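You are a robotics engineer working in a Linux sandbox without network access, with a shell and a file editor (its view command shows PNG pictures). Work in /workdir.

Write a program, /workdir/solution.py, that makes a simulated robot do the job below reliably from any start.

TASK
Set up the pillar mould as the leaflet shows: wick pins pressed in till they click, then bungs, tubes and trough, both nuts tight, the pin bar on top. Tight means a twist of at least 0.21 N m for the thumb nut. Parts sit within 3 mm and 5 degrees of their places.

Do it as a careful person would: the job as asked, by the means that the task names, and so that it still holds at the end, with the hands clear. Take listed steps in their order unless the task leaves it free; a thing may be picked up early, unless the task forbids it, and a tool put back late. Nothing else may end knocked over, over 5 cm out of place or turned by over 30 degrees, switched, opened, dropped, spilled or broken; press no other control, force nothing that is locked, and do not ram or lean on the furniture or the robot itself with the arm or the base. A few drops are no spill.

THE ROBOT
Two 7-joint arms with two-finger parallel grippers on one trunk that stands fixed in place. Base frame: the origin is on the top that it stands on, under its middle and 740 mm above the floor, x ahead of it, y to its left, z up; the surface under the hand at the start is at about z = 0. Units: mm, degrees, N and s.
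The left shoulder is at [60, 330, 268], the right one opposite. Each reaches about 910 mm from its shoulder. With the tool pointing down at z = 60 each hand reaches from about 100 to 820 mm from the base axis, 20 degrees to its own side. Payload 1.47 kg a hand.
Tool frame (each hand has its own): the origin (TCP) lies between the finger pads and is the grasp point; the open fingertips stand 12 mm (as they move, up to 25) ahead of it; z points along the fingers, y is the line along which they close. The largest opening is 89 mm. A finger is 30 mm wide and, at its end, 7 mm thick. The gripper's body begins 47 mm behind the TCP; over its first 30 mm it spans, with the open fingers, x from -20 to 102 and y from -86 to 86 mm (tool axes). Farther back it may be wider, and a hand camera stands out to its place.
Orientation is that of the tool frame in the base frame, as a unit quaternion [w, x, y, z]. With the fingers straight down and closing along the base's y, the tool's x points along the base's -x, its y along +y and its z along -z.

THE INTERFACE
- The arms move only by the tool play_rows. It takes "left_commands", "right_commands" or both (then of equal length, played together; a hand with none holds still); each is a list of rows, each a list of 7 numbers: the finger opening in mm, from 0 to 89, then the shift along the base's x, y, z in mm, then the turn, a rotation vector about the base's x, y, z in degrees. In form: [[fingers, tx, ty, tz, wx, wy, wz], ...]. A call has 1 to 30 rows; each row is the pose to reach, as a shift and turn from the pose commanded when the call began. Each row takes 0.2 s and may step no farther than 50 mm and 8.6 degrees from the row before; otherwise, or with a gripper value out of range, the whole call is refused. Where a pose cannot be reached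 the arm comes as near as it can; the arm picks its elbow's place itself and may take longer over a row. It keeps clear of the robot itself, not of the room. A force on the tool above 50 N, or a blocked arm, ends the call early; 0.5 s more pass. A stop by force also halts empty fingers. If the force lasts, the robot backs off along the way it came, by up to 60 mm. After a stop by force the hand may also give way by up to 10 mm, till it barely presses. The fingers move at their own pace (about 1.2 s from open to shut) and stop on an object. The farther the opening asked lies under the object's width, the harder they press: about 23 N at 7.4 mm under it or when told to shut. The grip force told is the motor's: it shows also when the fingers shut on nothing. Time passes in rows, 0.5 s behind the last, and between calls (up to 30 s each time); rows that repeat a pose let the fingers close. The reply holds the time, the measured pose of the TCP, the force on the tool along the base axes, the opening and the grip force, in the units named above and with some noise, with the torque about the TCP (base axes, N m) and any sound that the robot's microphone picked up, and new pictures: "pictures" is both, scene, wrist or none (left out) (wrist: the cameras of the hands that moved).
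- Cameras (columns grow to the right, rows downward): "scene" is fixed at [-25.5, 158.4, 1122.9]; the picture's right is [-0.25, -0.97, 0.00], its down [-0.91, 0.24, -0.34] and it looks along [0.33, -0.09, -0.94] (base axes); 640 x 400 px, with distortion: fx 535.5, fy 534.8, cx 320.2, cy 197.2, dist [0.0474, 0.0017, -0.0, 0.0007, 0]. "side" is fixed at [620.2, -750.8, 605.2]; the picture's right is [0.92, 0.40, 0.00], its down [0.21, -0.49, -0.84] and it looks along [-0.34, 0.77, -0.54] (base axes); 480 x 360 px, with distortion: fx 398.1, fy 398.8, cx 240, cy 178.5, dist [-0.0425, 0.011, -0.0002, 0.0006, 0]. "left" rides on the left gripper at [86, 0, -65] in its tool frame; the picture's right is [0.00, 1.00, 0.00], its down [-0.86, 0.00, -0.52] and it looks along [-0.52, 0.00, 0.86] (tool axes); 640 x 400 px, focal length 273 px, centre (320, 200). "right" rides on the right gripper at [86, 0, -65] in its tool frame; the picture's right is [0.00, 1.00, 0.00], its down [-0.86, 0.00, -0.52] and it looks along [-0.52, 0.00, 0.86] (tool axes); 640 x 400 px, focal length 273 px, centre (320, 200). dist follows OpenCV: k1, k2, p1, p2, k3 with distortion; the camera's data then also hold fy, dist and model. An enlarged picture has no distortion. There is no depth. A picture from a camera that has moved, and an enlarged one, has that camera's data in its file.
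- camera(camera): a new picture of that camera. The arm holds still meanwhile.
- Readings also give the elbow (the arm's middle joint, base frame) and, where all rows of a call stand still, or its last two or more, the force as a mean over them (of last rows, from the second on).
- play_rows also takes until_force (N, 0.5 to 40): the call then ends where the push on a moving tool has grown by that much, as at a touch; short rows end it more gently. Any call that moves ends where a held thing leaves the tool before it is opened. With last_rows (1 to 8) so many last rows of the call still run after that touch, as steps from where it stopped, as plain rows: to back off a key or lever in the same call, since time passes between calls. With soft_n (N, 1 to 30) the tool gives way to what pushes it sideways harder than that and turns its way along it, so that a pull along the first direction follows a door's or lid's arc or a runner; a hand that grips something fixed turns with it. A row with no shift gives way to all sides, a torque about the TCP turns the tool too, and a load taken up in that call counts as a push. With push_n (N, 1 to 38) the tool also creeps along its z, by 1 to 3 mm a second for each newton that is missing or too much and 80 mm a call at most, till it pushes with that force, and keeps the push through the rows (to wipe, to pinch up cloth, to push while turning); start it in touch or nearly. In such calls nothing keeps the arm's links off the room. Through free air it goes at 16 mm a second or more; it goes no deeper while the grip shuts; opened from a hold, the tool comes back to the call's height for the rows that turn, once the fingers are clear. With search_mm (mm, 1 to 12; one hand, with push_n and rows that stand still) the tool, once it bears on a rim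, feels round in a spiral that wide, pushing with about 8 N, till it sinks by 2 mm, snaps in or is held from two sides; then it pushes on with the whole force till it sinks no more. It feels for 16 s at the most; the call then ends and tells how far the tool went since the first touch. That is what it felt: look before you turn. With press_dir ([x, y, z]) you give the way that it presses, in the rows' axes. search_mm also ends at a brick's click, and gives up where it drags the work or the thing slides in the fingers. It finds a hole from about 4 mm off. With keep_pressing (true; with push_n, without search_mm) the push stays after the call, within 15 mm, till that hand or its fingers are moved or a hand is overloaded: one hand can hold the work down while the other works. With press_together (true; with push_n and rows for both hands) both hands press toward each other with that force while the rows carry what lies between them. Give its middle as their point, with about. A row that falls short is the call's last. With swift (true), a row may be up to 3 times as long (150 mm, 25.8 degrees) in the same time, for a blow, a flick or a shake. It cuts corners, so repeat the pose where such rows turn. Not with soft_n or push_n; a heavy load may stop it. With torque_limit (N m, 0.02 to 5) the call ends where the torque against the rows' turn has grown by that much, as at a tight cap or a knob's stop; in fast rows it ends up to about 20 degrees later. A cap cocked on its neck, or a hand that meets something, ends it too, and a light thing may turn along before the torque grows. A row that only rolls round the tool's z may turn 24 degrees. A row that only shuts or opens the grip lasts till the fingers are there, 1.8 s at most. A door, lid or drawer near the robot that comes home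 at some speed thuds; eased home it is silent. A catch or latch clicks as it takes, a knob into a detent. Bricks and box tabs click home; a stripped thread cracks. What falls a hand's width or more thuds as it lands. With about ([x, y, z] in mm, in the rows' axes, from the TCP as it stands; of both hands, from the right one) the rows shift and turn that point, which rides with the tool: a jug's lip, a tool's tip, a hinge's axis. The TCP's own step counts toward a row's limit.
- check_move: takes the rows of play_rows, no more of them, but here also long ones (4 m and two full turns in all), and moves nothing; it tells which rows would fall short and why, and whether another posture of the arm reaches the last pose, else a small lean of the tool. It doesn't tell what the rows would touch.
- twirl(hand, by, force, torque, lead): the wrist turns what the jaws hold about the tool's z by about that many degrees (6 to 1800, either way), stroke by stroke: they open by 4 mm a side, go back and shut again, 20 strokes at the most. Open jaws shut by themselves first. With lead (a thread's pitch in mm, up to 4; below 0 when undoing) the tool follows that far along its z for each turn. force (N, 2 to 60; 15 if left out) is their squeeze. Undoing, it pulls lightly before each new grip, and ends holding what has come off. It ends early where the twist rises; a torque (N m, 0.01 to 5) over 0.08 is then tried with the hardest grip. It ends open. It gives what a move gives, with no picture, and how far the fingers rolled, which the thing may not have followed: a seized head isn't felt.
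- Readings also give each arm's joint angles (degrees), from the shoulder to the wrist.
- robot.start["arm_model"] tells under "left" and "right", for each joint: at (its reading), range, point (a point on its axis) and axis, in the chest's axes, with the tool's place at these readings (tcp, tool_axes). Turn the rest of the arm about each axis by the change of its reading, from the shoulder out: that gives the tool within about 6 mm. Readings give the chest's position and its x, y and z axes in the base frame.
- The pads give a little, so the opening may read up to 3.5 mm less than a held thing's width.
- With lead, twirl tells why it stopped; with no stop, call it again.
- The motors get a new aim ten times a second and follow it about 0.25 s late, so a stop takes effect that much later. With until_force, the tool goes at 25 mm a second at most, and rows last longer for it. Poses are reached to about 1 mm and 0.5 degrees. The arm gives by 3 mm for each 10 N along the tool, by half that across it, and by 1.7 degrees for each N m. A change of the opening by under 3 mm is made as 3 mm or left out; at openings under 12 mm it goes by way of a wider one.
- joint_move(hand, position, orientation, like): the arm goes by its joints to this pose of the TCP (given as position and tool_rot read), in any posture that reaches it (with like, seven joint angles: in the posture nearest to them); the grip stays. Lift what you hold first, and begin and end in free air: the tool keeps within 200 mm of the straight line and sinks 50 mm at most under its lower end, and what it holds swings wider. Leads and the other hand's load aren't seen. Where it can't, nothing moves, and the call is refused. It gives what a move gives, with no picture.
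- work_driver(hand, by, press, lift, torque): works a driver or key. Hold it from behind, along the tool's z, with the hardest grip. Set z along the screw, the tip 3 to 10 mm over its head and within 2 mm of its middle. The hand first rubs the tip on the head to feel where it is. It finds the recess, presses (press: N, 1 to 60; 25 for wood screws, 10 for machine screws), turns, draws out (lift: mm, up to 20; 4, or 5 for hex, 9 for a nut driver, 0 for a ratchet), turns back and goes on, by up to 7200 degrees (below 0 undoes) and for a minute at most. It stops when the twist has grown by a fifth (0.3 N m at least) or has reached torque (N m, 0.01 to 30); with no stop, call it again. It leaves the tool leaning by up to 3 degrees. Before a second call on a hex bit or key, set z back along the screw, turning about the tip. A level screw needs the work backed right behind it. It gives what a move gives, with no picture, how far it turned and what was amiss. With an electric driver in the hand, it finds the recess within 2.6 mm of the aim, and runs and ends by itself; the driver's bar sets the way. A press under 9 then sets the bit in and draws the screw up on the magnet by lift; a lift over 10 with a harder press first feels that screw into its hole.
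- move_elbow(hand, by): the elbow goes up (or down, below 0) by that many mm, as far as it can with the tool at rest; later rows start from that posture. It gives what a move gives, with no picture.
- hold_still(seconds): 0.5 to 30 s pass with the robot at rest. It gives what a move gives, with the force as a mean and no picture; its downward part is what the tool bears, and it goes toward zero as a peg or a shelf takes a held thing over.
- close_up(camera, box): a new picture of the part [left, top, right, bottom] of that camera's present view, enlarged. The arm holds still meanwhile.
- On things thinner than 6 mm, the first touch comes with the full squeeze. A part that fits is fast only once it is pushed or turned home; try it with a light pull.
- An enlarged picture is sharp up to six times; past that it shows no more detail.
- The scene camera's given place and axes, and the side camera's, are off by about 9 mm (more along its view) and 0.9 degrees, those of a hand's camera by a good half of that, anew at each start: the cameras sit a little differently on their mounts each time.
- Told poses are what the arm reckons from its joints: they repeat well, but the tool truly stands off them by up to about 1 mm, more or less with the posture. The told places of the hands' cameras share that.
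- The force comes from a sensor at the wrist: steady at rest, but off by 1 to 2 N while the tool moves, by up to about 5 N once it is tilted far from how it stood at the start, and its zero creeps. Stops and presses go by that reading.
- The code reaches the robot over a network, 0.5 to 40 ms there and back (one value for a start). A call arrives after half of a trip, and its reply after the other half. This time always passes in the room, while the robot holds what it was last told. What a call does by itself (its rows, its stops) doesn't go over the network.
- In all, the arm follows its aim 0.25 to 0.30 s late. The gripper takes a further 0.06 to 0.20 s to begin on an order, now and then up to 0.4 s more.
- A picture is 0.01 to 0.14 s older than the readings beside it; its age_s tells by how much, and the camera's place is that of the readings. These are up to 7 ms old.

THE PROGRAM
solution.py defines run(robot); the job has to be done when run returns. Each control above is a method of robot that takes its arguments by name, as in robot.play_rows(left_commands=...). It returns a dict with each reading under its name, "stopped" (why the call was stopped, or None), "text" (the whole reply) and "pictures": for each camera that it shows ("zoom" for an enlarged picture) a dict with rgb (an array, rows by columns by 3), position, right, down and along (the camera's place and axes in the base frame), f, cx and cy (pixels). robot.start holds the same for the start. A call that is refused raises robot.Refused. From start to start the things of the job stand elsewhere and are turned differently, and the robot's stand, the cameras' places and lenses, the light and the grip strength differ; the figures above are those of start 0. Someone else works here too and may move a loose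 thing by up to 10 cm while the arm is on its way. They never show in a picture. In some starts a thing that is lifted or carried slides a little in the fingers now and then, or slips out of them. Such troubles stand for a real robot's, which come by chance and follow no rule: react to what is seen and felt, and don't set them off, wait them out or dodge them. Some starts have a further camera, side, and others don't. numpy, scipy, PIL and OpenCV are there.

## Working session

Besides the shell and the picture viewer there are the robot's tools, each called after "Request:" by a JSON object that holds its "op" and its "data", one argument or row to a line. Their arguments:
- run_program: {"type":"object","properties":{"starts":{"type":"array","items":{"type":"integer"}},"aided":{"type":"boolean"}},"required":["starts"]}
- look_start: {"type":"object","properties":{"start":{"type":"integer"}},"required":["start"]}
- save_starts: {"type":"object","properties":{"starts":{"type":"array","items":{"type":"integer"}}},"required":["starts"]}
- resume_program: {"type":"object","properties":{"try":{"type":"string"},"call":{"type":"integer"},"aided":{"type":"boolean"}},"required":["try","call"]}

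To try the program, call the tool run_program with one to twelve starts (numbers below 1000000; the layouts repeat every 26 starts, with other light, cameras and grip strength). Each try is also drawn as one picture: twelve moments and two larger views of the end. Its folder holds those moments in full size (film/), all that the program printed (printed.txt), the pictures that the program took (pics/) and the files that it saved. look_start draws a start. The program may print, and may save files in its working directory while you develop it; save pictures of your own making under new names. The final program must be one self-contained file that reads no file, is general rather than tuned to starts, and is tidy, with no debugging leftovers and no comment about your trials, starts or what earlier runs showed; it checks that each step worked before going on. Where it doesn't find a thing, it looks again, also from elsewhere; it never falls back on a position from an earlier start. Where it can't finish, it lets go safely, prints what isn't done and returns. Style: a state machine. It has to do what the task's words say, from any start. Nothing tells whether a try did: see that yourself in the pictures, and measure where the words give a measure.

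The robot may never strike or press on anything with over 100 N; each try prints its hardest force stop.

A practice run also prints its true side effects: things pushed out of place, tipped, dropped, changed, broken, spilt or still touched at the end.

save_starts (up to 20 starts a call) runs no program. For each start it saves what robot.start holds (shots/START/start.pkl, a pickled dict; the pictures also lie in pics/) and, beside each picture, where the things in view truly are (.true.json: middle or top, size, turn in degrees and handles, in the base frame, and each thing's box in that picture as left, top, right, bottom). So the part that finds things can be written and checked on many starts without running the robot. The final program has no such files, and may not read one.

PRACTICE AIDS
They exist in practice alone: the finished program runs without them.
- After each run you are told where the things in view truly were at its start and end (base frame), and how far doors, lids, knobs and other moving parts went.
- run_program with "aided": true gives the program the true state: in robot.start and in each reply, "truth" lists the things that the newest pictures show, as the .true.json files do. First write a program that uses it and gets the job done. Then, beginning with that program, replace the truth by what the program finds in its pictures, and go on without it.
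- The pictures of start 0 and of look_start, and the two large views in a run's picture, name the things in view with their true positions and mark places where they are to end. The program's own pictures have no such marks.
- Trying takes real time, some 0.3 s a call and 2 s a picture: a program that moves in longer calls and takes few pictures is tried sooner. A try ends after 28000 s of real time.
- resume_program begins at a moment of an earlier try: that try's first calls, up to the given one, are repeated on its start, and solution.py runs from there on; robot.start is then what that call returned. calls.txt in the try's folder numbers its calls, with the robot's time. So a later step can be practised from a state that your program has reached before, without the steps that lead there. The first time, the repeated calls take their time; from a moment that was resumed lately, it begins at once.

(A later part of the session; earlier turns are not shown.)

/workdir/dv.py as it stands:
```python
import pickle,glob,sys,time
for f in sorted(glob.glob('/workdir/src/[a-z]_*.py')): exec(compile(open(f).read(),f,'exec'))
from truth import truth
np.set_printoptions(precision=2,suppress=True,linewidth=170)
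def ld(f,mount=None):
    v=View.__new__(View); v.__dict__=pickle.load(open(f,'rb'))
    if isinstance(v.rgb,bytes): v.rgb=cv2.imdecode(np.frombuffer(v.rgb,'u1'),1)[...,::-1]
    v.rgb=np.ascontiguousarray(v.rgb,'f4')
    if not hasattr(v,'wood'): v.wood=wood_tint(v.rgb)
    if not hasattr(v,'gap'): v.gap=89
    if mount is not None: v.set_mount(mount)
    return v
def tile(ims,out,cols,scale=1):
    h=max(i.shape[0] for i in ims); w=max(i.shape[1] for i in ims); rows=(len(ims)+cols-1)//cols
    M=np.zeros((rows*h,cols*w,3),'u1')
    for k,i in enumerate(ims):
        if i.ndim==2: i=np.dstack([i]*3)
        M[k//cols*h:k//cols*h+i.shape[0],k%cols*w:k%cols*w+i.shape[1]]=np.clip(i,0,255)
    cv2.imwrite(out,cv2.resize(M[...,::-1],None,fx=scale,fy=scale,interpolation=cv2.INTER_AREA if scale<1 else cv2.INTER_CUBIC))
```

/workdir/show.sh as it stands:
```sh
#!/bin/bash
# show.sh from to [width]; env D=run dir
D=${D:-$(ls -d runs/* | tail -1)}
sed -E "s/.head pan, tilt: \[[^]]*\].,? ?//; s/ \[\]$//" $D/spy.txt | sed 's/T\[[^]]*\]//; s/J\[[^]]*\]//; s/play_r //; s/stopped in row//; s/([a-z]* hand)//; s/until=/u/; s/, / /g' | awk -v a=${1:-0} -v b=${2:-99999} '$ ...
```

```bash
cd /workdir && sed -n 1,320p src/f_job.py
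```

```text
# ---------------------------------------------------------------- the job

NUDGES = sorted(((x, y, 0.0) for x in np.arange(-4.5, 4.6, 1.5) for y in (-1.5, 0.0, 1.5)), key=lambda one: np.hypot(one[0], 1.4 * one[1]))
LONG_NUDGES = sorted(((x, y, yaw) for x in (0.0, -1.5, 1.5) for y in (0.0, -1.5, 1.5) for yaw in (0.0, -0.6, 0.6)),
                     key=lambda one: np.linalg.norm(np.multiply(one, [1, 1, 2.4])))
PRESSES = ((7, 0, 0), (12, 0, 0), (15, 0, 0), (16, 0, -2), (16, 0, 2), (18, 0, 4), (18, 0, -4), (20, 0, -6), (20, 0, 0), (20, 0, 6),
           (22, 2, 0), (22, -2, 0))
TURNS = {PIN: lambda slot: -abs(slot), TUBE: lambda slot: -slot}    # the order in which the places are filled
FEEDS = {PIN: (19.5, 10, 3), BUNG: (134, 103, 2), TUBE: (19, 12, 6), TROUGH: (109, 101, 4), NUT: (126, 112, 3), BAR: (125, 118, 2.5)}


class Job:
    """The state machine: each state is a method that returns the next one."""

    def __init__(self, robot):
        self.robot, self.sounds = robot, []
        self.left, self.right = self.hands = Hand(robot, "left", self.sounds), Hand(robot, "right", self.sounds)
        self.room = Room(self.hands)
        self.planner = Rescuer(self.room, [])
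        self.hand = self.kind = self.slot = self.plan = self.hold = self.target = self.lost = None
        self.parked, self.sprung, self.tries = set(), set(), {}

    def run(self):
        state = self.survey
        while state:
            try:
                state = state()
            except Slipped:
                state = self.recover
            except Stuck as reason:
                print("Stopped:", reason)
                state = None
        self.withdraw()

    def count(self, step, most):
        """Counts the tries at a step, and gives up after too many."""
        self.tries[step] = self.tries.get(step, 0) + 1
        if self.tries[step] > most:
            raise Stuck(f"{step} did not work")

    def last_click(self):
        """What was last heard of a pin: "snap" as it goes home, "pop" as it springs out, or None."""
        return next((sound for sound in reversed(self.sounds) if sound in ("snap", "pop")), None)

    # ------------------------------------------------------------ getting about

    def travel(self, hand, place, tool):
        """Takes the hand to a pose at carrying height or over it, with the other arm out of the way."""
        other = self.right if hand is self.left else self.left
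        if other not in self.parked:
            self.park(other)
        self.parked.discard(hand)
        return self.go(hand, place, tool)

    def go(self, hand, place, tool):
        """Rises, draws out to where the arm can swing, swings, and goes in to the pose; False where it falls short."""
        self.leg(hand, hand.move, at(hand.aim, max(hand.aim[2], CARRY_HEIGHT)), hand.aim_tool)
        if apart(hand.aim, place) > 60 or np.linalg.norm(turn_of(tool @ hand.aim_tool.T)) > 20:
            here, there = self.room.staging(hand, hand.aim, hand.aim_tool), self.room.staging(hand, place, tool)
            if there is None:
                return False
            if here is not None:
                self.leg(hand, hand.move, here, hand.aim_tool)
            ways = np.linspace(hand.joints, hand.posture(there, tool), 10)[1:-1]
            if not (all(self.room.arm_is_clear(hand, way) for way in ways) and self.leg(hand, hand.swing, there, tool)):
                angle = -20 * hand.side
                self.leg(hand, hand.swing, at(hand.shoulder + 330 * heading(angle), CARRY_HEIGHT + 20), attitude(angle + 180))
                if not self.leg(hand, hand.swing, there, tool):
                    return False
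        return self.leg(hand, hand.move, place, tool)

    def leg(self, hand, move, place, tool):
        arrived = hand.is_at(place, tool) or move(place, tool)
        if not arrived and hand.stopped:
            self.count("keeping the arms clear", 2)
        return arrived

    def park(self, hand):
        self.go(hand, *self.room.outlook(hand, 70, lean=0))
        self.parked.add(hand)

    def withdraw(self):
        for hand in self.hands:
            try:
                if hand.loaded:
                    hand.loaded = False
                    hand.feel(at(hand.aim, 25), force=3)
                    hand.grip(self.kind.opening)
                if hand not in self.parked:
                    self.park(hand)
            except Stuck as reason:
                print("Stopped:", reason)
        missing = [f"{kind.name} at {slot:+.0f}" for kind in ORDER for slot in kind.slots if (kind, slot) not in self.room.fitted]
        print("Not done: " + ", ".join(missing) if missing else "The mould is set up.")

    # ------------------------------------------------------------ looking

    def look_round(self, hand, angles):
        views = []
        for outward in angles:
            self.go(hand, *self.room.outlook(hand, outward, 330 if outward < -60 else 380))
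            views.append(hand.look())
            if hand is self.left and not self.room.base:
                self.room.edge = max(self.room.edge, table_edge(views) - 12)
        hand.wood = np.median([view.wood[:2] for view in views], axis=0)
        for view in views:
            view.wood[:2] = hand.wood
        return views

    def overview(self):
        """Pictures of the whole table."""
        views = []
        for hand in self.hands:
            self.travel(hand, *self.room.outlook(hand, 70))
            views += self.look_round(hand, (70, 28, -15, -42, -75))
        return views

    def view_round(self, place, span):
        """Enlarged pictures of a place from three sides."""
        hand, poses = self.planner.vantages(place)
        return [hand.look(place, span) for pose in poses if self.travel(hand, *pose)]

    def calibrate(self, hand, earlier):
        """Fits the camera's mount and the base's pose to the sockets, seen from five sides."""
        base, views = self.room.base, []
        middle = base.point(min(SOCKETS[1:-1], key=lambda along: apart(base.point(along), hand.shoulder)))
        for way, z, lean in ((180, 280, 0), (80, 175, 0), (180, 175, -25), (280, 175, 0), (240, 132, 0)):
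            tool = attitude(hand.azimuth(middle) + way, lean)
            if not views:
                self.travel(hand, at(middle, z), tool)
            hand.move(at(middle, max(z, 175)), tool)
            if z >= 175 or hand.feel(at(middle, z)):
                views.append(hand.look(at(middle, BASE.marks.z), 0.46 * (z + 70)))
        hand.move(at(middle, CARRY_HEIGHT))
        for slack in (22, 3):
            sightings = [(view, [(along, view.project(centre)) for along, centre in find_marks(view, base, BASE.marks, slack)])
                         for view in views]
            if sum(bool(pixels) for _, pixels in sightings) < 3:
                raise Stuck("the base's sockets cannot be made out")
            hand.mount, base, misfit = adjust(sightings, base, hand.mount)
        if misfit > 1.0:
            raise Stuck("the views of the base's sockets disagree")
        self.room.base = Thing(base.centre, base.yaw, BASE)
        for view in earlier:
            view.set_mount(hand.mount)

    def take_stock(self, views):
        """Notes where the loose things are that these views show."""
        room = self.room
        centre, half = np.array([300.0, room.edge - 625, 0.0]), (380, 640)
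        if not room.leaflet:
            behind = Pose(room.base.centre + [170, 0, 0], 90.0)
            room.leaflet = next((pose for pose in search(LEAFLET, views, behind.centre, (65, 110)) if abs(pose.yaw - 90) < 15), behind)
        room.loose = [thing for thing in room.loose if thing.kind is PIN or isinstance(thing, Fallen) or thing.centre[2]]
        for kind in (TROUGH, BAR, BLOCK, TUBE, BUNG, NUT):
            wanted = 1 if kind is BLOCK else room.missing(kind)
            for pose in self.unclaimed(search(kind, views, centre, half), kind)[:wanted]:
                if kind is BLOCK and room.block:
                    self.shift(room.block, pose)
                elif kind is BLOCK:
                    room.block = Thing(pose.centre, pose.yaw, BLOCK)
                    room.loose += [Thing(pose.point(along, PIN_FOOT), pose.yaw, PIN) for along in BLOCK.marks.places]
                else:
                    room.loose.append(Thing(pose.centre, pose.yaw, kind))

    def unclaimed(self, poses, kind, known_as=None):
        """Those of the poses that no other known thing accounts for."""
        others = [other for other in self.room.standing() if other is not known_as and (kind is not BLOCK or other.kind not in (PIN, BLOCK))]
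        return [pose for pose in poses
                if all(other.outline_distance(pose.centre) > 6 or other.point(z=other.kind.height)[2] < pose.centre[2] + 6 for other in others)]

    def shift(self, thing, pose):
        """Takes a new pose for a thing; the block's pins go with it."""
        yaw = thing.yaw + wrap(pose.yaw - thing.yaw, 180)
        if thing is self.room.block:
            for pin in (other for other in self.room.loose if other.kind is PIN and not isinstance(other, Fallen)):
                along = (pin.centre - thing.centre) @ heading(thing.yaw)
                pin.centre, pin.yaw = Pose(pose.centre, yaw).point(along, PIN_FOOT), yaw
        thing.centre, thing.yaw = pose.centre, yaw

    def sight(self, thing):
        """Looks for the thing round its known place, and notes where it is; False where it doesn't show."""
        view = self.hand.look(thing.point(z=thing.kind.height), 125 + thing.kind.length / 3)
        poses = self.unclaimed(search(thing.kind, [view], thing.centre, 115, 0.4), thing.kind, thing)
        for pose in poses:
            if apart(pose.centre, thing.centre) < 9 and abs(wrap(pose.yaw - thing.yaw, 180)) < 6:
                return True
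        if poses:
            self.shift(thing, poses[0])
        return bool(poses)

    def gauge(self, pose, marks, near, slack):
        """The pose as its marks round the place near give it, or None."""
        span = 1.6 * marks.radius + slack + (8 if len(marks.places) == 1 else 50)
        return measure(self.hand.look(at(near, pose.centre[2] + marks.z), span), pose, marks, slack)

    def mould_marks(self):
        """The marks that show on the mould before the present part is on."""
        free = tuple(slot for slot in SOCKETS if (self.kind, slot) not in self.room.fitted or self.kind is PIN)
        if self.kind in (PIN, BUNG, TUBE):
            return replace(FLANGES if self.kind is TUBE else BASE.marks, places=free)
        if self.kind is TROUGH:
            return Marks(SOCKETS, TUBE.seat + TUBE.height, TUBE.marks.radius, dark)
        return replace(TROUGH.marks, z=TROUGH.seat + TROUGH.marks.z, shade=dark)

    def check_base(self):
        """Measures where the base stands now."""
        base = self.room.base
        for _ in range(2):
            pose = self.gauge(base, self.mould_marks(), base.point(np.clip(self.slot, -100, 100)), 6)
            if pose:
                base.centre, base.yaw = pose.centre, pose.yaw
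                return True
            for pose in search(BASE, [self.hand.look()], base.centre, 115, 0.3)[:1]:
                self.shift(base, pose)
        return False

    def leads(self, kind, place):
        """Places to look for a lost thing: where it was, where the whole table shows its like, and ever farther round."""
        yield place
        centre, half = np.array([300.0, self.room.edge - 615, 0.0]), (380, 640)
        poses = []
        if kind is not PIN:
            views = self.overview()
            for like in (kind, LYING_TUBE) if kind is TUBE else (kind,):
                poses += search(like, views, centre, half, 0.25)[:len(kind.slots) + 3]
        yield from sorted((pose.centre for pose in poses if not self.room.accounts_for(Thing(pose.centre, pose.yaw, kind))), key=lambda lead: apart(lead, place))
        for radius, count in ((190, 6), (380, 10)):
            for lead in place + radius * heading(np.arange(count) * 360 / count):
                if (np.abs(lead - centre)[:2] < half).all():
                    yield lead

    def examine(self, kind, place):
        """The thing of this kind round the place that is not yet accounted for, as two rounds of pictures show it, or None."""
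        def found(centre, half, strictness):
            views = self.view_round(centre, 0.6 * half + 0.4 * max(kind.length, kind.height) + 20)
            return [thing for thing in locate(kind, views, centre, half, strictness) if not self.room.accounts_for(thing)]

        likely = found(at(place, 12), 130, 0.85 if kind in FLANKS else 0.55)
        return next((thing for lead in likely[:2] for thing in found(lead.middle(), 45, 1.0)), None)

    def lose(self, kind, place, pointing=np.zeros(3)):
        self.lost = kind, at(place, 0), pointing
        return self.hunt

    def doubt(self, thing):
        """Forgets a thing that is not as it was taken to be, and sets out to find it again."""
        self.room.loose.remove(thing)
        return self.lose(thing.kind, thing.middle(), thing.axis * thing.sure if isinstance(thing, Fallen) else np.zeros(3))

    # ------------------------------------------------------------ states

    def survey(self):
        seen = {self.right: self.look_round(self.right, (-15, 28, 70))}
        self.parked.add(self.right)
        seen[self.left] = self.look_round(self.left, (-15, 28, 70, -42, -75))
        poses = search(BASE, sum(seen.values(), []), np.array([330.0, 0.0, 0.0]), (300, 600))
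        if not poses:
            raise Stuck("the mould's base is not to be seen")
        self.room.base = Thing(poses[0].centre, poses[0].yaw, BASE)
        self.calibrate(self.left, seen[self.left])
        self.room.edge = table_edge(seen[self.left])
        self.park(self.left)
        self.parked.discard(self.right)
        seen[self.right] += self.look_round(self.right, (-42, -75))
        self.calibrate(self.right, seen[self.right])
        self.take_stock(sum(seen.values(), []))
        return self.choose

    def look_again(self):
        self.take_stock(self.overview())
        return self.lose(self.kind, self.room.base.centre) if self.room.missing(self.kind) else self.choose

    def hunt(self):
        """Finds a lost thing, and notes how it lies or that it has dropped into its place."""
        room, (kind, place, pointing) = self.room, self.lost
        thing = next(filter(None, (self.examine(kind, lead) for lead in self.leads(kind, place))), None)
        if thing:
            slot = min(kind.slots, key=lambda slot: apart(thing.middle(), room.base.point(slot)))
            miss = thing.middle() - room.seated(kind, slot).middle()
            if kind not in (PIN, NUT) and not isinstance(thing, Fallen) and np.hypot(*miss[:2]) < 5 and (abs(miss[2]) < 3 or kind is BUNG):
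                room.fitted.add((kind, slot))
            else:
                room.loose.append(room.settled(thing, pointing) if kind is PIN and isinstance(thing, Fallen) else thing)
        return self.choose

    def choose(self):
        room, planner = self.room, self.planner
        if self.sprung:
            return self.reseat
        todo = [(kind, slot) for kind in ORDER for slot in sorted(kind.slots, key=TURNS.get(kind)) if (kind, slot) not in room.fitted]
        if not todo:
            return None
        self.kind, self.slot = todo[0]
        self.count(f"fitting the {self.kind.name} at {self.slot:+.0f}", 24)
        self.plan = next(filter(None, self.plans()), None)
        if not self.plan:
            self.count(f"finding a {self.kind.name} within reach for {self.slot:+.0f}", 2)
            return self.look_again
        self.hand, self.kind = self.plan.hand, self.plan.thing.kind
        return {Rescue: self.take_up, Shove: self.shove}.get(type(self.plan), self.approach)

    def plans(self):
        """What may be done next, the most pressing first."""
        planner = self.planner
        for thing in self.room.loose:
            if isinstance(thing, Fallen):
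                yield planner.rescue(thing) or planner.shove(thing)
        yield planner.make_room(self.kind) or planner.plan(self.kind, self.slot)
        yield from (planner.shove(thing) for thing in self.room.loose if thing.kind is self.kind and thing.kind in BORES)

    def approach(self):
        plan, hand = self.plan, self.hand
        tool = attitude(plan.yaw, plan.lean)
        if not self.travel(hand, grasp_path(plan.thing, tool)[0], tool):
            return self.refuse()
        hand.grip(plan.thing.kind.opening)
        shown = self.room.block if self.kind is PIN else plan.thing
        before = shown.centre
        if not self.sight(shown):
```

```bash
cd /workdir && sed -n 321,620p src/f_job.py; cat dbg2.py until.txt last_exp.txt
```

```text
            return self.look_again if self.kind is PIN else self.doubt(shown)
        if shown.centre is not before:
            return self.choose
        return self.grasp

    def refuse(self):
        """Drops a plan that the arm cannot follow."""
        self.planner.refused.append((self.hand, self.plan.lean, self.plan.thing.middle(), self.plan.yaw))
        return self.choose

    def grasp(self):
        plan, hand, kind, thing = self.plan, self.hand, self.kind, self.plan.thing
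        tool = attitude(plan.yaw, plan.lean)
        high, over, grip = grasp_path(thing, tool)
        if not hand.reaches([high, over, grip], tool):
            return self.refuse()
        shown, empty = self.room.block if kind is PIN else thing, False
        if hand.feel(over, tool):
            pose = self.gauge(shown, shown.kind.marks, thing.centre, 11 if shown.kind.long else 8)
            if pose:
                self.shift(shown, pose)
                if kind.long:
                    tool = attitude(plan.yaw + wrap(thing.yaw - plan.yaw, 180), plan.lean)
                high, over, grip = grasp_path(thing, tool)
                if hand.feel(over, tool) and hand.feel(grip, tool, 3, 3):
                    hand.grip(max(kind.gap - 14, 0))
                    if abs(hand.gap - kind.gap) < 2.8:
                        return self.lift
                    empty = True
                    hand.grip(kind.opening)
        hindered = "out of reach" in hand.text or "was blocked" in hand.text
        hand.move(at(hand.aim, max(hand.aim[2], over[2])))
        hand.move(high)
        if hindered:
            return self.refuse()
        return self.doubt(thing) if empty or kind is not PIN else self.choose

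    def lift(self):
        hand, thing = self.hand, self.plan.thing
        pose = Pose(thing.centre - hand.tool[:, 1] * ((thing.centre - hand.place) @ hand.tool[:, 1]), thing.yaw)
        pose = self.kind.marks and self.gauge(pose, self.kind.marks, pose.centre, 3) or pose
        self.hold = Pose(hand.tool.T @ (pose.centre - hand.place), pose.yaw - yaw_of(hand.tool))
        self.room.loose.remove(thing)
        hand.loaded = True
        high, over, _ = grasp_path(thing, hand.aim_tool)
        hand.move(over, step=10)
        hand.move(high)
        return self.set_down if self.plan.spot else self.carry

    def take_up(self):
        """Grips a fallen thing where it lies, and lifts it."""
        plan, hand, thing = self.plan, self.hand, self.plan.thing
        tool, high = attitude(plan.yaw, plan.lean), at(plan.grip, CARRY_HEIGHT)
        hand.grip(plan.opening)
        if not (self.travel(hand, high, tool) and hand.reaches([plan.grip], tool)):
            return self.refuse()
        known = min((other for other in self.room.loose if other.kind is thing.kind), key=lambda other: apart(other.middle(), thing.middle()))
        if hand.feel(plan.grip + 25 * UP, tool):
            hand.feel(plan.grip - 1.5 * UP, tool, 3, 2)
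        if hand.place[2] < plan.grip[2] + 4:
            hand.grip(max(thing.kind.gap - 14, 0))
            if hand.gap > hand.opening + 2.5:
                self.hold = Pose(hand.tool.T @ (thing.centre - hand.place) * [1, 0, 1])
                self.room.loose.remove(known)
                hand.loaded = True
                hand.move(hand.aim + 30 * UP, step=10)
                hand.move(high)
                self.slot = self.slot if plan.spot else plan.slot
                return self.carry if not plan.spot else self.tell_ends if thing.kind is PIN else self.stand
            hand.grip(plan.opening)
        hand.move(at(hand.aim, CARRY_HEIGHT))
        self.refuse()
        return self.doubt(known)

    def tell_ends(self):
        """Looks at the end of the held pin that is nearest to the camera, to tell its point from its foot."""
        plan, hand = self.plan, self.hand
        pin = replace(plan.thing, centre=self.held().centre)
        outward = np.sign(pin.axis @ hand.tool[:, 0])
        end = pin.middle() + outward * PIN.height / 2 * pin.axis
        if is_pointed(hand.look(end, 14), end, outward * pin.axis) != (outward > 0):
            plan.thing, plan.spot = plan.thing.end_for_end(), plan.spot.end_for_end()
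            self.plan = self.planner.onto_rest(plan, None) or plan
        return self.stand

    def stand(self):
        """Lowers the thing that was taken up till it meets its rest, lets it settle, and goes to see how it stands."""
        plan, hand = self.plan, self.hand
        tool = attitude(plan.end_yaw, plan.end_lean)
        if not self.travel(hand, at(plan.drop, CARRY_HEIGHT), tool):
            self.refuse()
        if hand.feel(at(hand.aim, plan.drop[2] + 25)):
            hand.feel(at(hand.aim, plan.drop[2] - (2 if self.kind is PIN else 8)), force=2.5, step=2)
        place = hand.place + plan.spot.middle() - plan.drop
        hand.grip(plan.opening + 6)
        hand.move(hand.aim + 40 * UP, step=10)
        hand.move(at(hand.aim, CARRY_HEIGHT))
        return self.lose(self.kind, place, plan.spot.axis if self.kind is PIN else np.zeros(3))

    def shove(self):
        """Moves a thing toward the open with the shut fingers, and goes to see where it is then."""
        plan, hand = self.plan, self.hand
        tool = attitude(plan.yaw, plan.lean)
        self.refuse()
        hand.grip(0)
        if not (self.travel(hand, at(plan.start, CARRY_HEIGHT), tool) and hand.reaches([plan.start, plan.start + plan.stroke], tool)):
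            return self.choose
        if hand.feel(plan.start + 25 * UP, tool):
            hand.feel(plan.start - 3 * UP * plan.on_top, tool, 3, 2)
        if hand.place[2] < plan.start[2] + 12:
            hand.feel(hand.aim + plan.stroke, force=6, step=4)
        hand.move(at(hand.aim, CARRY_HEIGHT))
        return self.doubt(plan.thing)

    def held(self):
        """Where the thing in the hand is."""
        return Pose(self.hand.place + self.hand.tool @ self.hold.centre, yaw_of(self.hand.tool) + self.hold.yaw)

    def has_slid(self):
        """Whether the held thing's marks show that it has moved in the fingers."""
        pose = self.held()
        if self.kind is PIN:
            return False
        seen = self.gauge(pose, self.kind.marks, pose.centre, 6)
        return not seen or apart(seen.centre, pose.centre) > 1.3 or abs(wrap(seen.yaw - pose.yaw)) > 0.6

    def set_down(self):
        """Stands the held thing on the table: on the spot that was planned, where it came from, or on another free one."""
        plan, hand = self.plan, self.hand
        known = [(spot, yaw) for spot, yaw in ((plan.spot, plan.end_yaw), (plan.thing, plan.yaw)) if spot and not spot.centre[2]]
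        for spot, yaw in chain(known, islice(self.planner.landings(hand, plan.thing, plan.end_lean), 0, 40, 8)):
            tool = attitude(yaw, plan.end_lean)
            high, over, grip = grasp_path(spot, tool)
            if self.travel(hand, high, tool) and hand.reaches([over, grip], tool):
                if hand.feel(over + 20 * UP):
                    hand.feel(at(over, (spot.centre - tool @ self.hold.centre)[2] - 4), force=3, step=2)
                if hand.touched and self.held().centre[2] < 26:
                    thing = Thing(at(self.held().centre, 0), self.held().yaw, self.kind)
                    self.room.loose.append(thing)
                    hand.grip(self.kind.opening)
                    hand.move(at(hand.aim, hand.aim[2] + over[2] - grip[2]))
                    hand.move(high)
                    return self.doubt(thing) if self.kind is PIN else self.choose
                hand.move(high)
            self.planner.refused.append((hand, plan.lean, spot.centre, yaw))
        raise Stuck(f"the {self.kind.name} cannot be set down")

    def over_slot(self, foot):
        """The pose of the tool that holds the part over its place with its foot at this height."""
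        yaw = self.plan.end_yaw
        if self.kind.long:
            yaw += wrap(self.target.yaw - self.hold.yaw - yaw, 180)
        tool = attitude(yaw, self.plan.end_lean)
        return at(self.target.centre, foot) - tool @ self.hold.centre, tool

    def carry(self):
        """Takes the part over its place, and measures that place afresh."""
        hand, kind, base = self.hand, self.kind, self.room.base
        self.target = self.room.seated(kind, self.slot, 0.0)
        place, tool = self.over_slot(kind.above)
        aside = (20 + 2 * kind.width) * heading(wrap(base.yaw + 90, 180)) * kind.long
        if not self.travel(hand, at(place + aside, CARRY_HEIGHT), tool):
            raise Stuck("the mould is out of reach")
        if not kind.long:
            hand.feel(at(place, max(place[2], 190)), tool)
        if self.has_slid():
            return self.set_down
        self.check_base()
        self.target = self.room.seated(kind, self.slot, 0.0)
        return self.feed

    def feed(self):
        """Lowers the part into its place, feeling round for it where it meets an edge."""
        hand, kind = self.hand, self.kind
        through, bottom, force = FEEDS[kind]
        self.sounds.clear()
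        if kind.long:
            place, level = self.over_slot(kind.above)
            hand.move(at(place, hand.aim[2]), level)
        for number, (along, across, yaw) in enumerate(LONG_NUDGES if kind.long else NUDGES):
            place, level = self.over_slot(kind.above)
            top, tool = Pose(place, yaw_of(level)).point(along, 0, across), turn([0, 0, yaw]) @ level
            hand.move(at(top, hand.aim[2]), tool)
            if hand.feel(top, tool):
                hand.move(top, tool)
                if kind is not TUBE or hand.feel(top - (kind.above - bottom - 26) * UP, tool, force):
                    hand.feel(top - (kind.above - bottom) * UP, tool, force, 2 if kind is not BUNG else 3)
                if self.held().centre[2] < through:
                    return {PIN: self.press, NUT: self.tighten}.get(kind, self.let_go)
            early = hand.aim[2] > top[2] - 2
            hand.move(at(hand.aim, max(top[2], hand.aim[2] + 14 * early)), step=15)
            if kind is PIN and (early or number % 6 == 1):
                self.sound_out_pin()
            elif kind is not PIN and self.has_slid():
                break
        hand.move(at(hand.aim, CARRY_HEIGHT))
        return self.set_down

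    def sound_out_pin(self):
        """Finds how far the held pin stands out of the fingers by touching the base with it."""
        hand = self.hand
        start = hand.aim
        beside = start + 20 * heading(self.room.base.yaw + 90)
        hand.feel(beside + 8 * UP)
        if not hand.feel(beside - (self.held().centre[2] + 4) * UP, force=3, step=2.5):
            self.hold.centre = self.hold.centre + hand.tool.T @ UP * (BASE.height - self.held().centre[2])
        hand.move(at(beside, self.over_slot(PIN.above)[0][2]))

    def press(self):
        """Presses the pin home till it clicks, rocking it about its foot where it stands askew."""
        hand, foot = self.hand, at(self.target.centre, PIN.seat)
        tool = self.over_slot(PIN.seat)[1]
        hand.loaded = False
        for force, *angles in PRESSES:
            rock = turn(np.array(angles) @ heading(yaw_of(tool) + np.array([0, 90])))
            hand.push(foot - rock @ tool @ self.hold.centre, rock @ tool, force)
            if self.last_click() == "snap":
                break
        else:
            self.sounds.append("pop")
        return self.let_go

    def tighten(self):
        hand = self.hand
        hand.grip(NUT.opening - 4)
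        hand.move(at(hand.aim, 159))
        for _ in range(12):
            hand.twirl(by=720, force=15, torque=0.3, lead=1.5)
            if "rose to the torque" in hand.text:
                return self.let_go
            hand.move(at(hand.aim, max(hand.aim[2], 153.5)))
        raise Stuck("the nut does not tighten")

    def let_go(self):
        hand, kind = self.hand, self.kind
        if hand.opening < kind.gap + 8:
            hand.grip(kind.opening)
        self.room.fitted.add((kind, self.slot))
        hand.move(at(hand.aim, max(hand.aim[2] + 20, 190)), step=20)
        if self.last_click() == "pop" or self.sounds.count("pop") > self.sounds.count("snap"):
            self.sprung |= {self.slot} if self.slot in SOCKETS and not kind.long else set(SOCKETS)
        seat = self.room.seated(kind, self.slot)
        marks = replace(FLANGES, places=MIDDLE, z=FLANGES.z - BUNG.seat) if kind is BUNG else kind.marks
        marks = replace(marks, shade=dark) if kind is TROUGH else marks
        seen = seat if kind is PIN else self.gauge(seat, marks, seat.centre, 8)
        hand.move(at(hand.aim, CARRY_HEIGHT))
        if seen and apart(seen.centre, seat.centre) < 4 or kind is NUT:
            return self.choose
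        self.room.fitted.remove((kind, self.slot))
        return self.lose(kind, seat.centre)

    def reseat(self):
        """Takes hold of a pin that may have sprung out, tries it with a light pull, and presses it home if it gives."""
        self.kind, self.slot = PIN, self.sprung.pop()
        self.count(f"pressing the pin at {self.slot:+.0f} home", 6)
        pin = self.target = self.room.seated(PIN, self.slot)
        plan = self.plan = self.planner.on_mould(pin)
        hand, tool = plan.hand, attitude(plan.yaw)
        self.hand = hand
        tops = [kind.seat + kind.height + 4 for kind, slot in self.room.fitted if kind.long or kind is TUBE]
        grip = at(pin.centre, max(PIN.seat + PIN.tip, *tops, 0) + finger_reach(PIN.gap))
        self.travel(hand, at(grip, CARRY_HEIGHT), tool)
        hand.grip(PIN.opening + 10)
        hand.feel(at(grip, 185))
        hand.feel(grip, force=3, step=3)
        self.sounds.clear()
        hand.grip(0)
        self.hold = Pose(hand.tool.T @ (pin.centre - hand.place))
        if hand.gap < PIN.gap / 2:
            self.room.fitted.remove((PIN, self.slot))
            hand.grip(PIN.opening)
            return self.lose(PIN, pin.centre)
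        if hand.feel(hand.aim + 3 * UP, force=2.5, step=0.5) or self.last_click() == "pop":
            return self.press
        hand.move(grip)
        return self.let_go

    def recover(self):
        """After a slip: checks whether the thing has dropped into its place or back into its hole, or else looks for it."""
        hand, kind, origin, place = self.hand, self.kind, self.plan.thing, self.held().centre
        print(f"The {kind.name} slipped out of the fingers.")
        hand.grip(kind.opening)
        if kind is not NUT and not self.plan.spot and apart(place, self.room.base.point(self.slot)) < 10:
            self.sounds.append("pop" if kind is PIN else "")
            return self.let_go
        hand.move(at(hand.aim, CARRY_HEIGHT))
        if kind is PIN and not isinstance(origin, Fallen) and apart(place, origin.centre) < 10:
            self.room.loose.append(origin)
            return self.choose
        return self.lose(kind, place)


def run(robot):
    Job(robot).run()


# ======== debugging harness (not part of the final program)
import pickle as _p, time as _t, traceback as _tb
def log(*a):
    with open('spy.txt','a') as f, np.printoptions(precision=1,suppress=True,linewidth=200): print('   #',*a,file=f)
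class Spy:
    def __init__(s,r): s._r=r; s.start=r.start; s.Refused=r.Refused; s.n=0; s.t0=_t.time()
    def __getattr__(s,name):
        f=getattr(s._r,name)
        def g(**k):
            s.n+=1
            try: r=f(**k)
            except Exception as e:
                open('spy.txt','a').write(f'{s.n} {name} REFUSED {e}\n'); raise
            h='left' if 'left_commands' in k or 'left' in (k.get('hand'),k.get('camera')) else 'right'
            extra=[l[:260].replace('the force on the tool changed by as much as was asked; the commanded pose now lies on the row\'s line, as far along as the tool got','TOUCH') for l in r['text'].split('\n') if not l.startswith(('left_','right_','chest','clock','left joints','right joints','head pan','hardest press','stops so far','taken','every row')) and 'of its own' not in l]
            opts=''.join(f' {a[:5]}={b}' for a,b in k.items() if not a.endswith('commands') and a not in('hand','camera','box','position','orientation','like'))
            s_=f"{s.n} {name[:6]} {h[0]}{opts}"
            if h+'_position' in r and name not in('camera','close_up','check_move'): s_+=f" t{r['clock']} {r[h+'_position']} F{r[h+'_force']} T{r[h+'_wrist_torque']} g{r[h+'_finger_gap']} J{[round(x) for x in r[h+'_joint angles']]}"
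            if r.get('truth') and name in('camera','close_up'): _p.dump(r['truth'],open(f't{s.n:04d}.pkl','wb'))
            open('spy.txt','a').write(s_+(f' {extra}' if extra else '')+'\n')
            return r
        return g
_look=Hand.look
def _look2(self,*a,**k):
    v=_look(self,*a,**k); d=dict(v.__dict__); d['rgb']=cv2.imencode('.jpg',v.rgb[...,::-1].astype('u1'),[1,96,cv2.IMWRITE_JPEG_SAMPLING_FACTOR,0x111111])[1].tobytes()
    v.n=self.robot.n; _p.dump(d,open(f'v{v.n:04d}.pkl','wb')); return v
Hand.look=_look2
def _fmt(p): return None if p is None else f'({p.centre[0]:.1f} {p.centre[1]:.1f} {p.centre[2]:.0f} {p.yaw:.1f})'
_fm=find_marks
def find_marks(view,pose,marks,slack):
    f=_fm(view,pose,marks,slack)
    _p.dump((pose.centre,pose.yaw,(marks.places,marks.z,marks.radius,marks.shade.__name__),slack),open(f'm{view.n:04d}.pkl','wb'))
    log('marks',view.n,f'r{marks.radius}',' '.join('%d:%.1f,%.1f'%(a,*(c-pose.point(a))[:2]) for a,c in f) or 'NONE'); return f
_se=search
def search(kind,views,*a):
    t=_t.time(); f=_se(kind,views,*a); log('search',kind.name,views[0].n,' '.join(_fmt(p) for p in f[:7]) or 'NONE'); return f
_lo=locate
def locate(kind,views,centre,half,st):
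    f=_lo(kind,views,centre,half,st); log('NOTE' if half<100 or not f else '','locate',kind.name,[v.n for v in views],' '.join('%.0f,%.0f,%.0f/%.0f'%(*t.middle(),t.tilt() if isinstance(t,Fallen) else 0) for t in f[:3]) or 'NONE'); return f
def _trace(name):
    f=getattr(Job,name)
    def g(self,*a,**k):
        r=f(self,*a,**k); P=self.plan
        if name=='choose' and r and P: log('PLAN',P.thing.kind.name,self.slot,P.hand.name,_fmt(P.thing),'lean',P.lean,'yaw %.0f %.0f room %.1f'%(P.yaw,P.end_yaw,P.room),'spot',_fmt(P.spot),'real %.0f'%(_t.time()-self.robot.t0),type(P).__name__,'end %.0f'%P.end_lean)
        if name=='lift': log('hold',self.hold.centre,'%.2f'%self.hold.yaw)
        if name=='has_slid' and r: log('NOTE slid')
        if name=='reseat': log('NOTE reseat',self.slot,r.__name__)
        if name=='sound_out_pin': log('NOTE out %.1f'%np.linalg.norm(self.hold.centre))
        if name=='calibrate': log('mount',a[0].mount,_fmt(self.room.base),self.room.edge)
        if name in STATES:
            log('>',name,'->',getattr(r,'__name__',r))
            _p.dump(self.snapshot(getattr(r,'__name__',None)),open(f's{self.robot.n:04d}.pkl','wb'))
        return r
    g.__name__=name; setattr(Job,name,g)
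STATES=[n for n in 'survey choose approach grasp lift set_down slide carry feed press tighten let_go check inspect look_again recover reseat hunt take_up stand shove tell_ends'.split() if hasattr(Job,n)]
for _n in STATES+['has_slid','press_tip','sound_out_pin','calibrate']:
    if hasattr(Job,_n): _trace(_n)
def _snap(self,state):
    R=self.room; T=lambda t: None if t is None else (t.centre,t.yaw,t.kind.name if hasattr(t,'kind') else None,getattr(t,'axis',None),getattr(t,'sure',False))
    return dict(state=state,base=T(R.base),block=T(R.block),leaflet=T(R.leaflet),edge=R.edge,loose=[T(t) for t in R.loose],fitted=[(k.name,s) for k,s in R.fitted],
                hands=[(h.mount,h.wood,h.opening,h in self.parked) for h in self.hands])
Job.snapshot=_snap
def restore(job,d):
    K={k.name:k for k in (BASE,BLOCK,LEAFLET)+ORDER}; R=job.room
    T=lambda t: None if t is None else Fallen(t[0],t[1],K[t[2]],*t[3:]) if len(t)>3 and t[3] is not None else Thing(t[0],t[1],K.get(t[2],LEAFLET))
    R.base,R.block,R.leaflet,R.edge=T(d['base']),T(d['block']),T(d['leaflet']),d['edge']; R.loose=[T(t) for t in d['loose']]; R.fitted={(K[k],s) for k,s in d['fitted']}
    for h,(m,w,o,p) in zip(job.hands,d['hands']):
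        h.mount,h.wood,h.opening=m,w,o
        if p: job.parked.add(h)
def run(robot):
    job=Job(Spy(robot))
    if RESUME:
        restore(job,_p.loads(RESUME)); job.survey=lambda: job.choose
    job.run(); log('END real %.0f'%(_t.time()-job.robot.t0))

_follow=Hand.follow
def _follow2(self,reply,place,tool,straight=True):
    way=place-self.aim; r=_follow(self,reply,place,tool,straight)
    if r: open('miss.txt','a').write(' '.join('%.2f'%x for x in (self.robot.n,self.side,straight,*way,*(self.place-place),*place))+'\n')
    return r
Hand.follow=_follow2
def until(job,cond,state=None):
    state=state or job.choose
    while state and not (state==job.choose and cond()):
        try: state=state()
        except Slipped: state=job.recover
def exp(job):
    R=job.room; state=job.choose
    R.loose=[R.settled(t,np.zeros(3)) if t.kind is PIN and isinstance(t,Fallen) else t for t in R.loose]
    job.count=lambda *a: None
    plans=job.plans
    def pins_first():
        R.loose.sort(key=lambda t: (not getattr(t,'sure',False), t.kind is not PIN)); return plans()
    job.plans=pins_first
    leads=job.leads; job.leads=lambda k,p: islice(leads(k,p),2)
    while state and state!=job.approach and state!=job.look_again and not (state==job.choose and _t.time()-job.robot.t0>1100):
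        try: state=state()
        except Slipped: state=job.recover
        except Stuck as e: log('NOTE stuck',e); break
    log('NOTE left', [(t.kind.name,t.middle().round()) for t in R.loose if isinstance(t,Fallen)])
```

```bash
cd /workdir && ls runs | tail -20; ./brief.sh 041_start64 | cut -c1-260; D=runs/041_start64 ./show.sh 1 60 200
```

```text
037_start57
037_start58
037_start60
037_start62
038_start28
038_start30
038_start32
038_start37
038_start39
038_start41
038_start47
038_start51
039_start53
039_start54
039_start59
039_start62
039_start64
039_start66
040_start59
041_start64
== 041_start64
0: pin -100 l (293 225) lean8 RELAY {locate pin [22, 25, 28] 354,255,6/92 314,241,2/90 351,177,13/100}
28: pin -100 l (361 114) RELAY T25.2 T36.0 {locate pin [61, 64, 67] 432,-79,19/90}
67: pin -100 r (379 -37) RELAY T41.2 {locate pin [89, 92, 95] 437,-74,19/90}
95: pin -100 r (385 -32) RELAY T41.4 {locate pin [117, 120, 123] 440,-68,19/76}
123: pin -100 r (386 -30) lean8 RELAY T34.7 {locate pin [154, 157, 160] 424,-118,19/90}
160: pin -100 r (478 -158) lean-55 T127.2 ppp SNAP@180
183: pin -100 l (299 177) lean15 RELAY T28.2 LEFT@193 {locate pin [207, 210, 213] 367,254,6/92 322,238,2/91}
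213: pin -100 l (295 222) RELAY {locate pin [235, 238, 241] 367,256,5/92 318,249,2/90}
241: pin -100 l (309 172) lean-15 RELAY T28.3 LEFT@249 {locate pin [263, 266, 269] 374,254,5/92 325,247,2/90}
269: pin -100 r (308 223) RELAY {locate pin [297, 300, 303] 377,257,4/89 321,248,2/90}
303: pin -100 l (305 182) RELAY T25.2 LEFT@311 {locate pin [325, 328, 331] 376,253,4/89 333,245,2/89}
331: pin -100 l (321 220) RELAY T25.2 LEFT@339 {locate pin [353, 356, 359] 385,252,4/90 329,248,3/91} {left [('pin', array([333., 245.,   2.])), ('tube', array([277., -87.,  32.])), ('tube', array([ 362., -180.,   30.])), ('pin', array([385., 252.,   2.]))]} E
1 l t508.3 [389.1 520.3 380.4] F[-0.4 -0.6 0.4]  g17.7 
2 joint_ l t511.6 [361.0 261.2 285.3] F[-0.3 -0.4 0.6]  g17.7 
3 hold_s r secon=0.5 t512.6 [190.8 -686.8 379.5] F[0.1 0.2 -0.8]  g88.8 
5 l u4.0 t519.2 [361.1 260.9 135.8] F[-0.4 -0.6 0.9]  g17.7 
6 l u4.0 t522.9 [360.9 260.3 56.3] F[-0.4 -0.3 0.6]  g17.7 
7 l u3 t526.3 [361.0 260.6 29.6] F[-0.3 -0.5 0.6]  g17.7 
8 l t527.8 [361.9 260.5 31.7] F[-0.7 -0.7 6.2]  g0.0 
9 l t529.6 [361.7 260.6 31.9] F[-0.3 -0.7 0.5]  g17.9 
10 l t531.5 [360.0 261.0 285.1] F[-0.5 -0.4 0.1]  g17.9 
   # > take_up -> hunt
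11 joint_ l t533.9 [344.5 146.2 285.3] F[-0.8 -0.4 0.8]  g17.9 
12 hold_s r secon=0.5 t534.9 [190.8 -686.8 379.5] F[0.0 0.1 -0.8]  g88.8 
14 joint_ l t536.9 [459.8 229.4 285.1] F[-0.8 -1.2 0.4]  g17.9 
15 hold_s r secon=0.5 t538.0 [190.8 -686.8 379.5] F[0.0 0.1 -0.7]  g88.8 
17 joint_ l t539.9 [397.6 356.5 284.8] F[-0.4 -0.7 0.4]  g17.9 
18 hold_s r secon=0.5 t540.9 [190.8 -686.8 379.5] F[-0.1 0.2 -0.8]  g88.8 
   #  locate pin [13 16 19] 354,254,6/92 313,240,1/90 351,177,13/99
20 joint_ l t558.8 [345.1 144.3 285.1] F[-0.9 -0.5 0.7]  g17.9 
21 hold_s r secon=0.5 t559.8 [190.8 -686.8 379.5] F[0.0 0.1 -0.7]  g88.8 
23 joint_ l t561.7 [460.6 226.5 285.1] F[-0.9 -0.7 0.4]  g17.9 
24 hold_s r secon=0.5 t562.8 [190.8 -686.8 379.5] F[0.2 0.1 -0.7]  g88.8 
26 joint_ l t564.7 [399.0 354.9 284.8] F[-0.7 -0.7 0.5]  g17.9 
27 hold_s r secon=0.5 t565.7 [190.8 -686.8 379.5] F[0.0 0.1 -0.7]  g88.8 
   # NOTE locate pin [22 25 28] 354,255,6/92 314,241,2/90 351,177,13/100
   # > hunt -> choose
   # PLAN pin -100.0 left (361.3 113.8 23 99.7) lean 0 yaw 100 142 room 4.9 spot (482.2 -120.3 18 142.5) real 100 Rescue end 8
   # > choose -> take_up
29 l t580.1 [399.3 354.7 285.0] F[-0.8 -0.7 0.4]  g17.9 
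30 joint_ l t583.2 [343.1 215.4 285.1] F[-0.8 -0.7 0.5]  g17.9 
31 hold_s r secon=0.5 t584.2 [190.8 -686.8 379.5] F[0.1 0.2 -0.9]  g88.8 
33 l u4.0 t590.8 [343.9 215.5 135.6] F[-0.6 -0.7 0.5]  g17.9 
34 l u4.0 t594.7 [343.6 216.1 51.7] F[-0.8 -0.5 0.5]  g17.9 
35 l u3 t598.5 [344.1 215.8 25.2] F[-0.8 -0.4 1.0]  g17.9  [' 14 : TOUCH']
36 l t600.0 [344.1 215.8 25.1] F[-0.8 -0.7 0.6]  g3.9 
37 l t601.4 [343.9 215.9 55.7] F[-0.7 -0.5 0.2]  g3.9 
38 l t603.1 [343.2 216.6 284.7] F[-0.6 -0.4 0.6]  g3.9 
   # > take_up -> tell_ends
   # > tell_ends -> stand
40 joint_ l t608.5 [401.2 -57.4 284.9] F[-0.6 -0.3 0.0]  g3.9 
41 hold_s r secon=0.5 t609.5 [190.8 -686.7 379.5] F[0.1 0.2 -0.8]  g88.8 
42 l u4.0 t616.0 [401.1 -57.4 136.2] F[-0.8 -0.6 0.4]  g3.9 
43 l u4.0 t619.6 [401.1 -57.4 61.5] F[-0.5 -0.4 0.2]  g3.9 
44 l u2.5 t623.1 [401.1 -57.9 36.0] F[-1.1 -0.2 0.8]  g3.9  [' 14 : TOUCH']
45 l t624.5 [401.1 -57.9 36.0] F[-0.8 -0.5 0.3]  g23.9 
46 l t626.6 [400.6 -58.2 75.8] F[-0.6 -0.3 0.2]  g23.9 
47 l t628.3 [400.5 -57.7 284.8] F[-0.5 -0.4 0.1]  g23.9 
   # > stand -> hunt
48 joint_ l t631.0 [370.8 548.2 380.2] F[-0.6 -0.5 0.4]  g23.9 
49 hold_s r secon=0.5 t632.0 [190.9 -686.8 379.5] F[0.0 0.2 -0.7]  g88.8 
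50 joint_ r t635.3 [399.7 -184.3 285.2] F[0.1 0.2 -0.8]  g88.8 
51 hold_s r secon=0.5 t636.3 [399.9 -184.7 285.1] F[-0.1 0.1 -0.8]  g88.8 
53 joint_ r t639.4 [527.9 -126.7 284.5] F[-0.1 0.2 -0.7]  g88.8 
54 hold_s r secon=0.5 t640.4 [527.9 -126.8 284.6] F[-0.2 0.2 -0.6]  g88.8 
56 joint_ r t644.7 [318.7 -68.1 284.7] F[0.0 0.2 -0.8]  g88.8 
57 hold_s r secon=0.5 t645.7 [318.7 -68.1 284.8] F[0.1 0.2 -0.7]  g88.8 
   #  locate pin [52 55 58] 432,-79,20/89
59 joint_ r t663.4 [401.5 -185.0 285.1] F[-0.3 0.1 -0.7]  g88.8 
60 hold_s r secon=0.5 t664.4 [401.5 -184.9 285.1] F[-0.2 0.0 -0.7]  g88.8 
```

```bash
cd /workdir && cat vv.py t34.py t7.py; ls runs/041_start64 | grep '^v' | tr '\n' ' '
```

```text
# vv.py run n n n ... -> m.png : views with the marks expected (green) and found (magenta)
from dv import *
import os
D=sorted(glob.glob('runs/'+sys.argv[1]+'*'))[0]; ims=[]
args=sys.argv[2:]; sc=1; cols=2
for a in list(args):
    if a.startswith('s='): sc=float(a[2:]); args.remove(a)
    if a.startswith('c='): cols=int(a[2:]); args.remove(a)
for a in args:
    d=D
    if ':' in a: d=sorted(glob.glob('runs/'+a.split(':')[0]+'*'))[0]; a=a.split(':')[1]
    n=int(a); v=ld(f'{d}/v{n:04d}.pkl'); im=np.ascontiguousarray(255*(v.rgb/255)**0.8,'u1')
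    if os.path.exists(f'{d}/m{n:04d}.pkl'):
        c,y,(pl,z,r,sh),sl=pickle.load(open(f'{d}/m{n:04d}.pkl','rb')); P=Pose(c,y); M=Marks(pl,z,r,globals()[sh])
        for al in pl:
            for p in v.project(P.point(al,z)+r*heading(np.arange(0,360,45.))): cv2.circle(im,tuple(int(x) for x in np.clip(p,-99,999)),1,(0,255,0),-1)
        for al,cc in find_marks(v,P,M,sl):
            for p in v.project(cc+r*heading(np.arange(22,360,45.))): cv2.circle(im,tuple(int(x) for x in p),1,(255,0,255),-1)
    cv2.putText(im,a,(5,20),0,0.7,(255,255,0),2); ims.append(im)
tile(ims,'m.png',cols,sc)
from t28 import *
S=pickle.load(open('messy.pkl','rb')); KK={k.name:k for k in ORDER}
for s,L in pickle.load(open('fallen.pkl','rb')).items():
    J,sn=room_of(s); R=J.room
    F=[Thing(c,y,KK[k]) if a is None else Fallen(c,y,KK[k],a) for k,c,y,a in L]; P=Rescuer(R,[]); base=list(R.loose)
    for th in F:
        if not isinstance(th,Fallen) or len(sys.argv)>1 and th.kind.name not in sys.argv[1:]: continue
        th=R.settled(th,np.zeros(3)) if th.kind is PIN else th
        R.loose=base+[th]
        t=time.time(); p=P.rescue(th)
        o='%s lean %.0f->%.0f yaw %.0f->%.0f room %.1f low %.1f spot %s'%(p.hand.name,p.lean,p.end_lean,p.yaw,p.end_yaw,p.room,p.grip[2]-hand_depths(attitude(p.yaw,p.lean),p.opening)[0],p.spot and p.spot.middle().round()) if p else None
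        o='%s %.1fs'%(o,time.time()-t)
        if not p:
            t=time.time(); q=P.shove(th)
            o+=' | SHOVE '+('%s lean %.0f yaw %.0f start %s stroke %s'%(q.hand.name,q.lean,q.yaw,q.start.round(),q.stroke[:2].round()) if q else 'none')+' %.1fs'%(time.time()-t)
        print(s,th.kind.name,th.middle().round(),'tilt %.0f yaw %.0f:'%(th.tilt(),th.yaw),o,flush=True)
from dv import *
class FR:
    def __init__(s,st): s.start=st
def room_of(s):
    T=truth(s); st=pickle.load(open(f'shots/{s}/start.pkl','rb')); J=Job(FR(st)); R=J.room
    P=lambda t,k,z=0: Thing(at(t['centre'],z),t['yaw']%180,k)
    R.base=P(T['base'][0],BASE); by=R.base.centre[1]
    R.edge=525 if by<-50 else 625 if by<40 else 725 if by<140 else 825
    R.leaflet=Thing(np.array([max(R.base.centre[0]+175,max(t['centre'][0] for k in('tube','bung','nut') for t in T.get(k,[]) if abs(t['centre'][1]-by)<230 or k=='x' ) +30 if False else 0),by,0]),90,LEAFLET)
    for k in (BUNG,TUBE,TROUGH,BAR,NUT): R.loose+=[P(t,k) for t in T.get(k.name,[])]
    pins=np.array([t['centre'] for t in T['pin']]); yaw=T['pin'][0]['yaw']%180; al=(pins-pins[0])@heading(yaw)
    c=pins[0]+heading(yaw)*(al.max()-80); R.block=Thing(at(c,0),yaw,BLOCK)
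    R.loose+=[Thing(R.block.point(a,6),yaw,PIN) for a in BLOCK.marks.places]
    return J
for s in map(int,sys.argv[1:]):
    J=room_of(s); R=J.room; out=[]; t=time.time()
    for k in ORDER:
        o=''
        for slot in (k.slots[::-1] if k is TUBE else k.slots):
            for _ in range(5):
                if not any(x.kind is k for x in R.loose): R.fitted.add((k,slot)); break
                p=J.planner.make_room(k) or J.planner.plan(k,slot)
                if not p: o+=' FAIL'+str([x.centre[:2] for x in R.loose if x.kind is k]); R.fitted.add((k,slot)); break
                o+=' '+(p.thing.kind.name.upper() if p.thing.kind is not k else '')+p.hand.name[0]+(f'{p.lean:+.0f}' if p.lean else '')+(f'/{p.room:.0f}' if p.room<10 else '')
                th=p.thing; R.loose.remove(th)
                if p.spot: R.loose.append(p.spot); o+=f'>{apart(p.spot.centre,th.centre):.0f}'
                else: R.fitted.add((k,slot)); break
        out.append(k.name[:2]+':'+o)
    print(s,'|'.join(out),'%.0fs'%(time.time()-t),flush=True)
v0013.pkl v0016.pkl v0019.pkl v0022.pkl v0025.pkl v0028.pkl v0039.pkl v0052.pkl v0055.pkl v0058.pkl v0061.pkl v0064.pkl v0067.pkl v0080.pkl v0083.pkl v0086.pkl v0089.pkl v0092.pkl v0095.pkl v0108.pkl v0111.pkl v0114.pkl v0117.pkl v0120.pkl v0123.pkl v0134.pkl v0145.pkl v0148.pkl v0151.pkl v0154.pkl v0157.pkl v0160.pkl v0174.pkl v0198.pkl v0201.pkl v0204.pkl v0207.pkl v0210.pkl v0213.pkl v0226.pkl v0229.pkl v0232.pkl v0235.pkl v0238.pkl v0241.pkl v0254.pkl v0257.pkl v0260.pkl v0263.pkl v0266.pkl v0269.pkl v0288.pkl v0291.pkl v0294.pkl v0297.pkl v0300.pkl v0303.pkl v0316.pkl v0319.pkl v0322.pkl v0325.pkl v0328.pkl v0331.pkl v0344.pkl v0347.pkl v0350.pkl v0353.pkl v0356.pkl v0359.pkl 
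```

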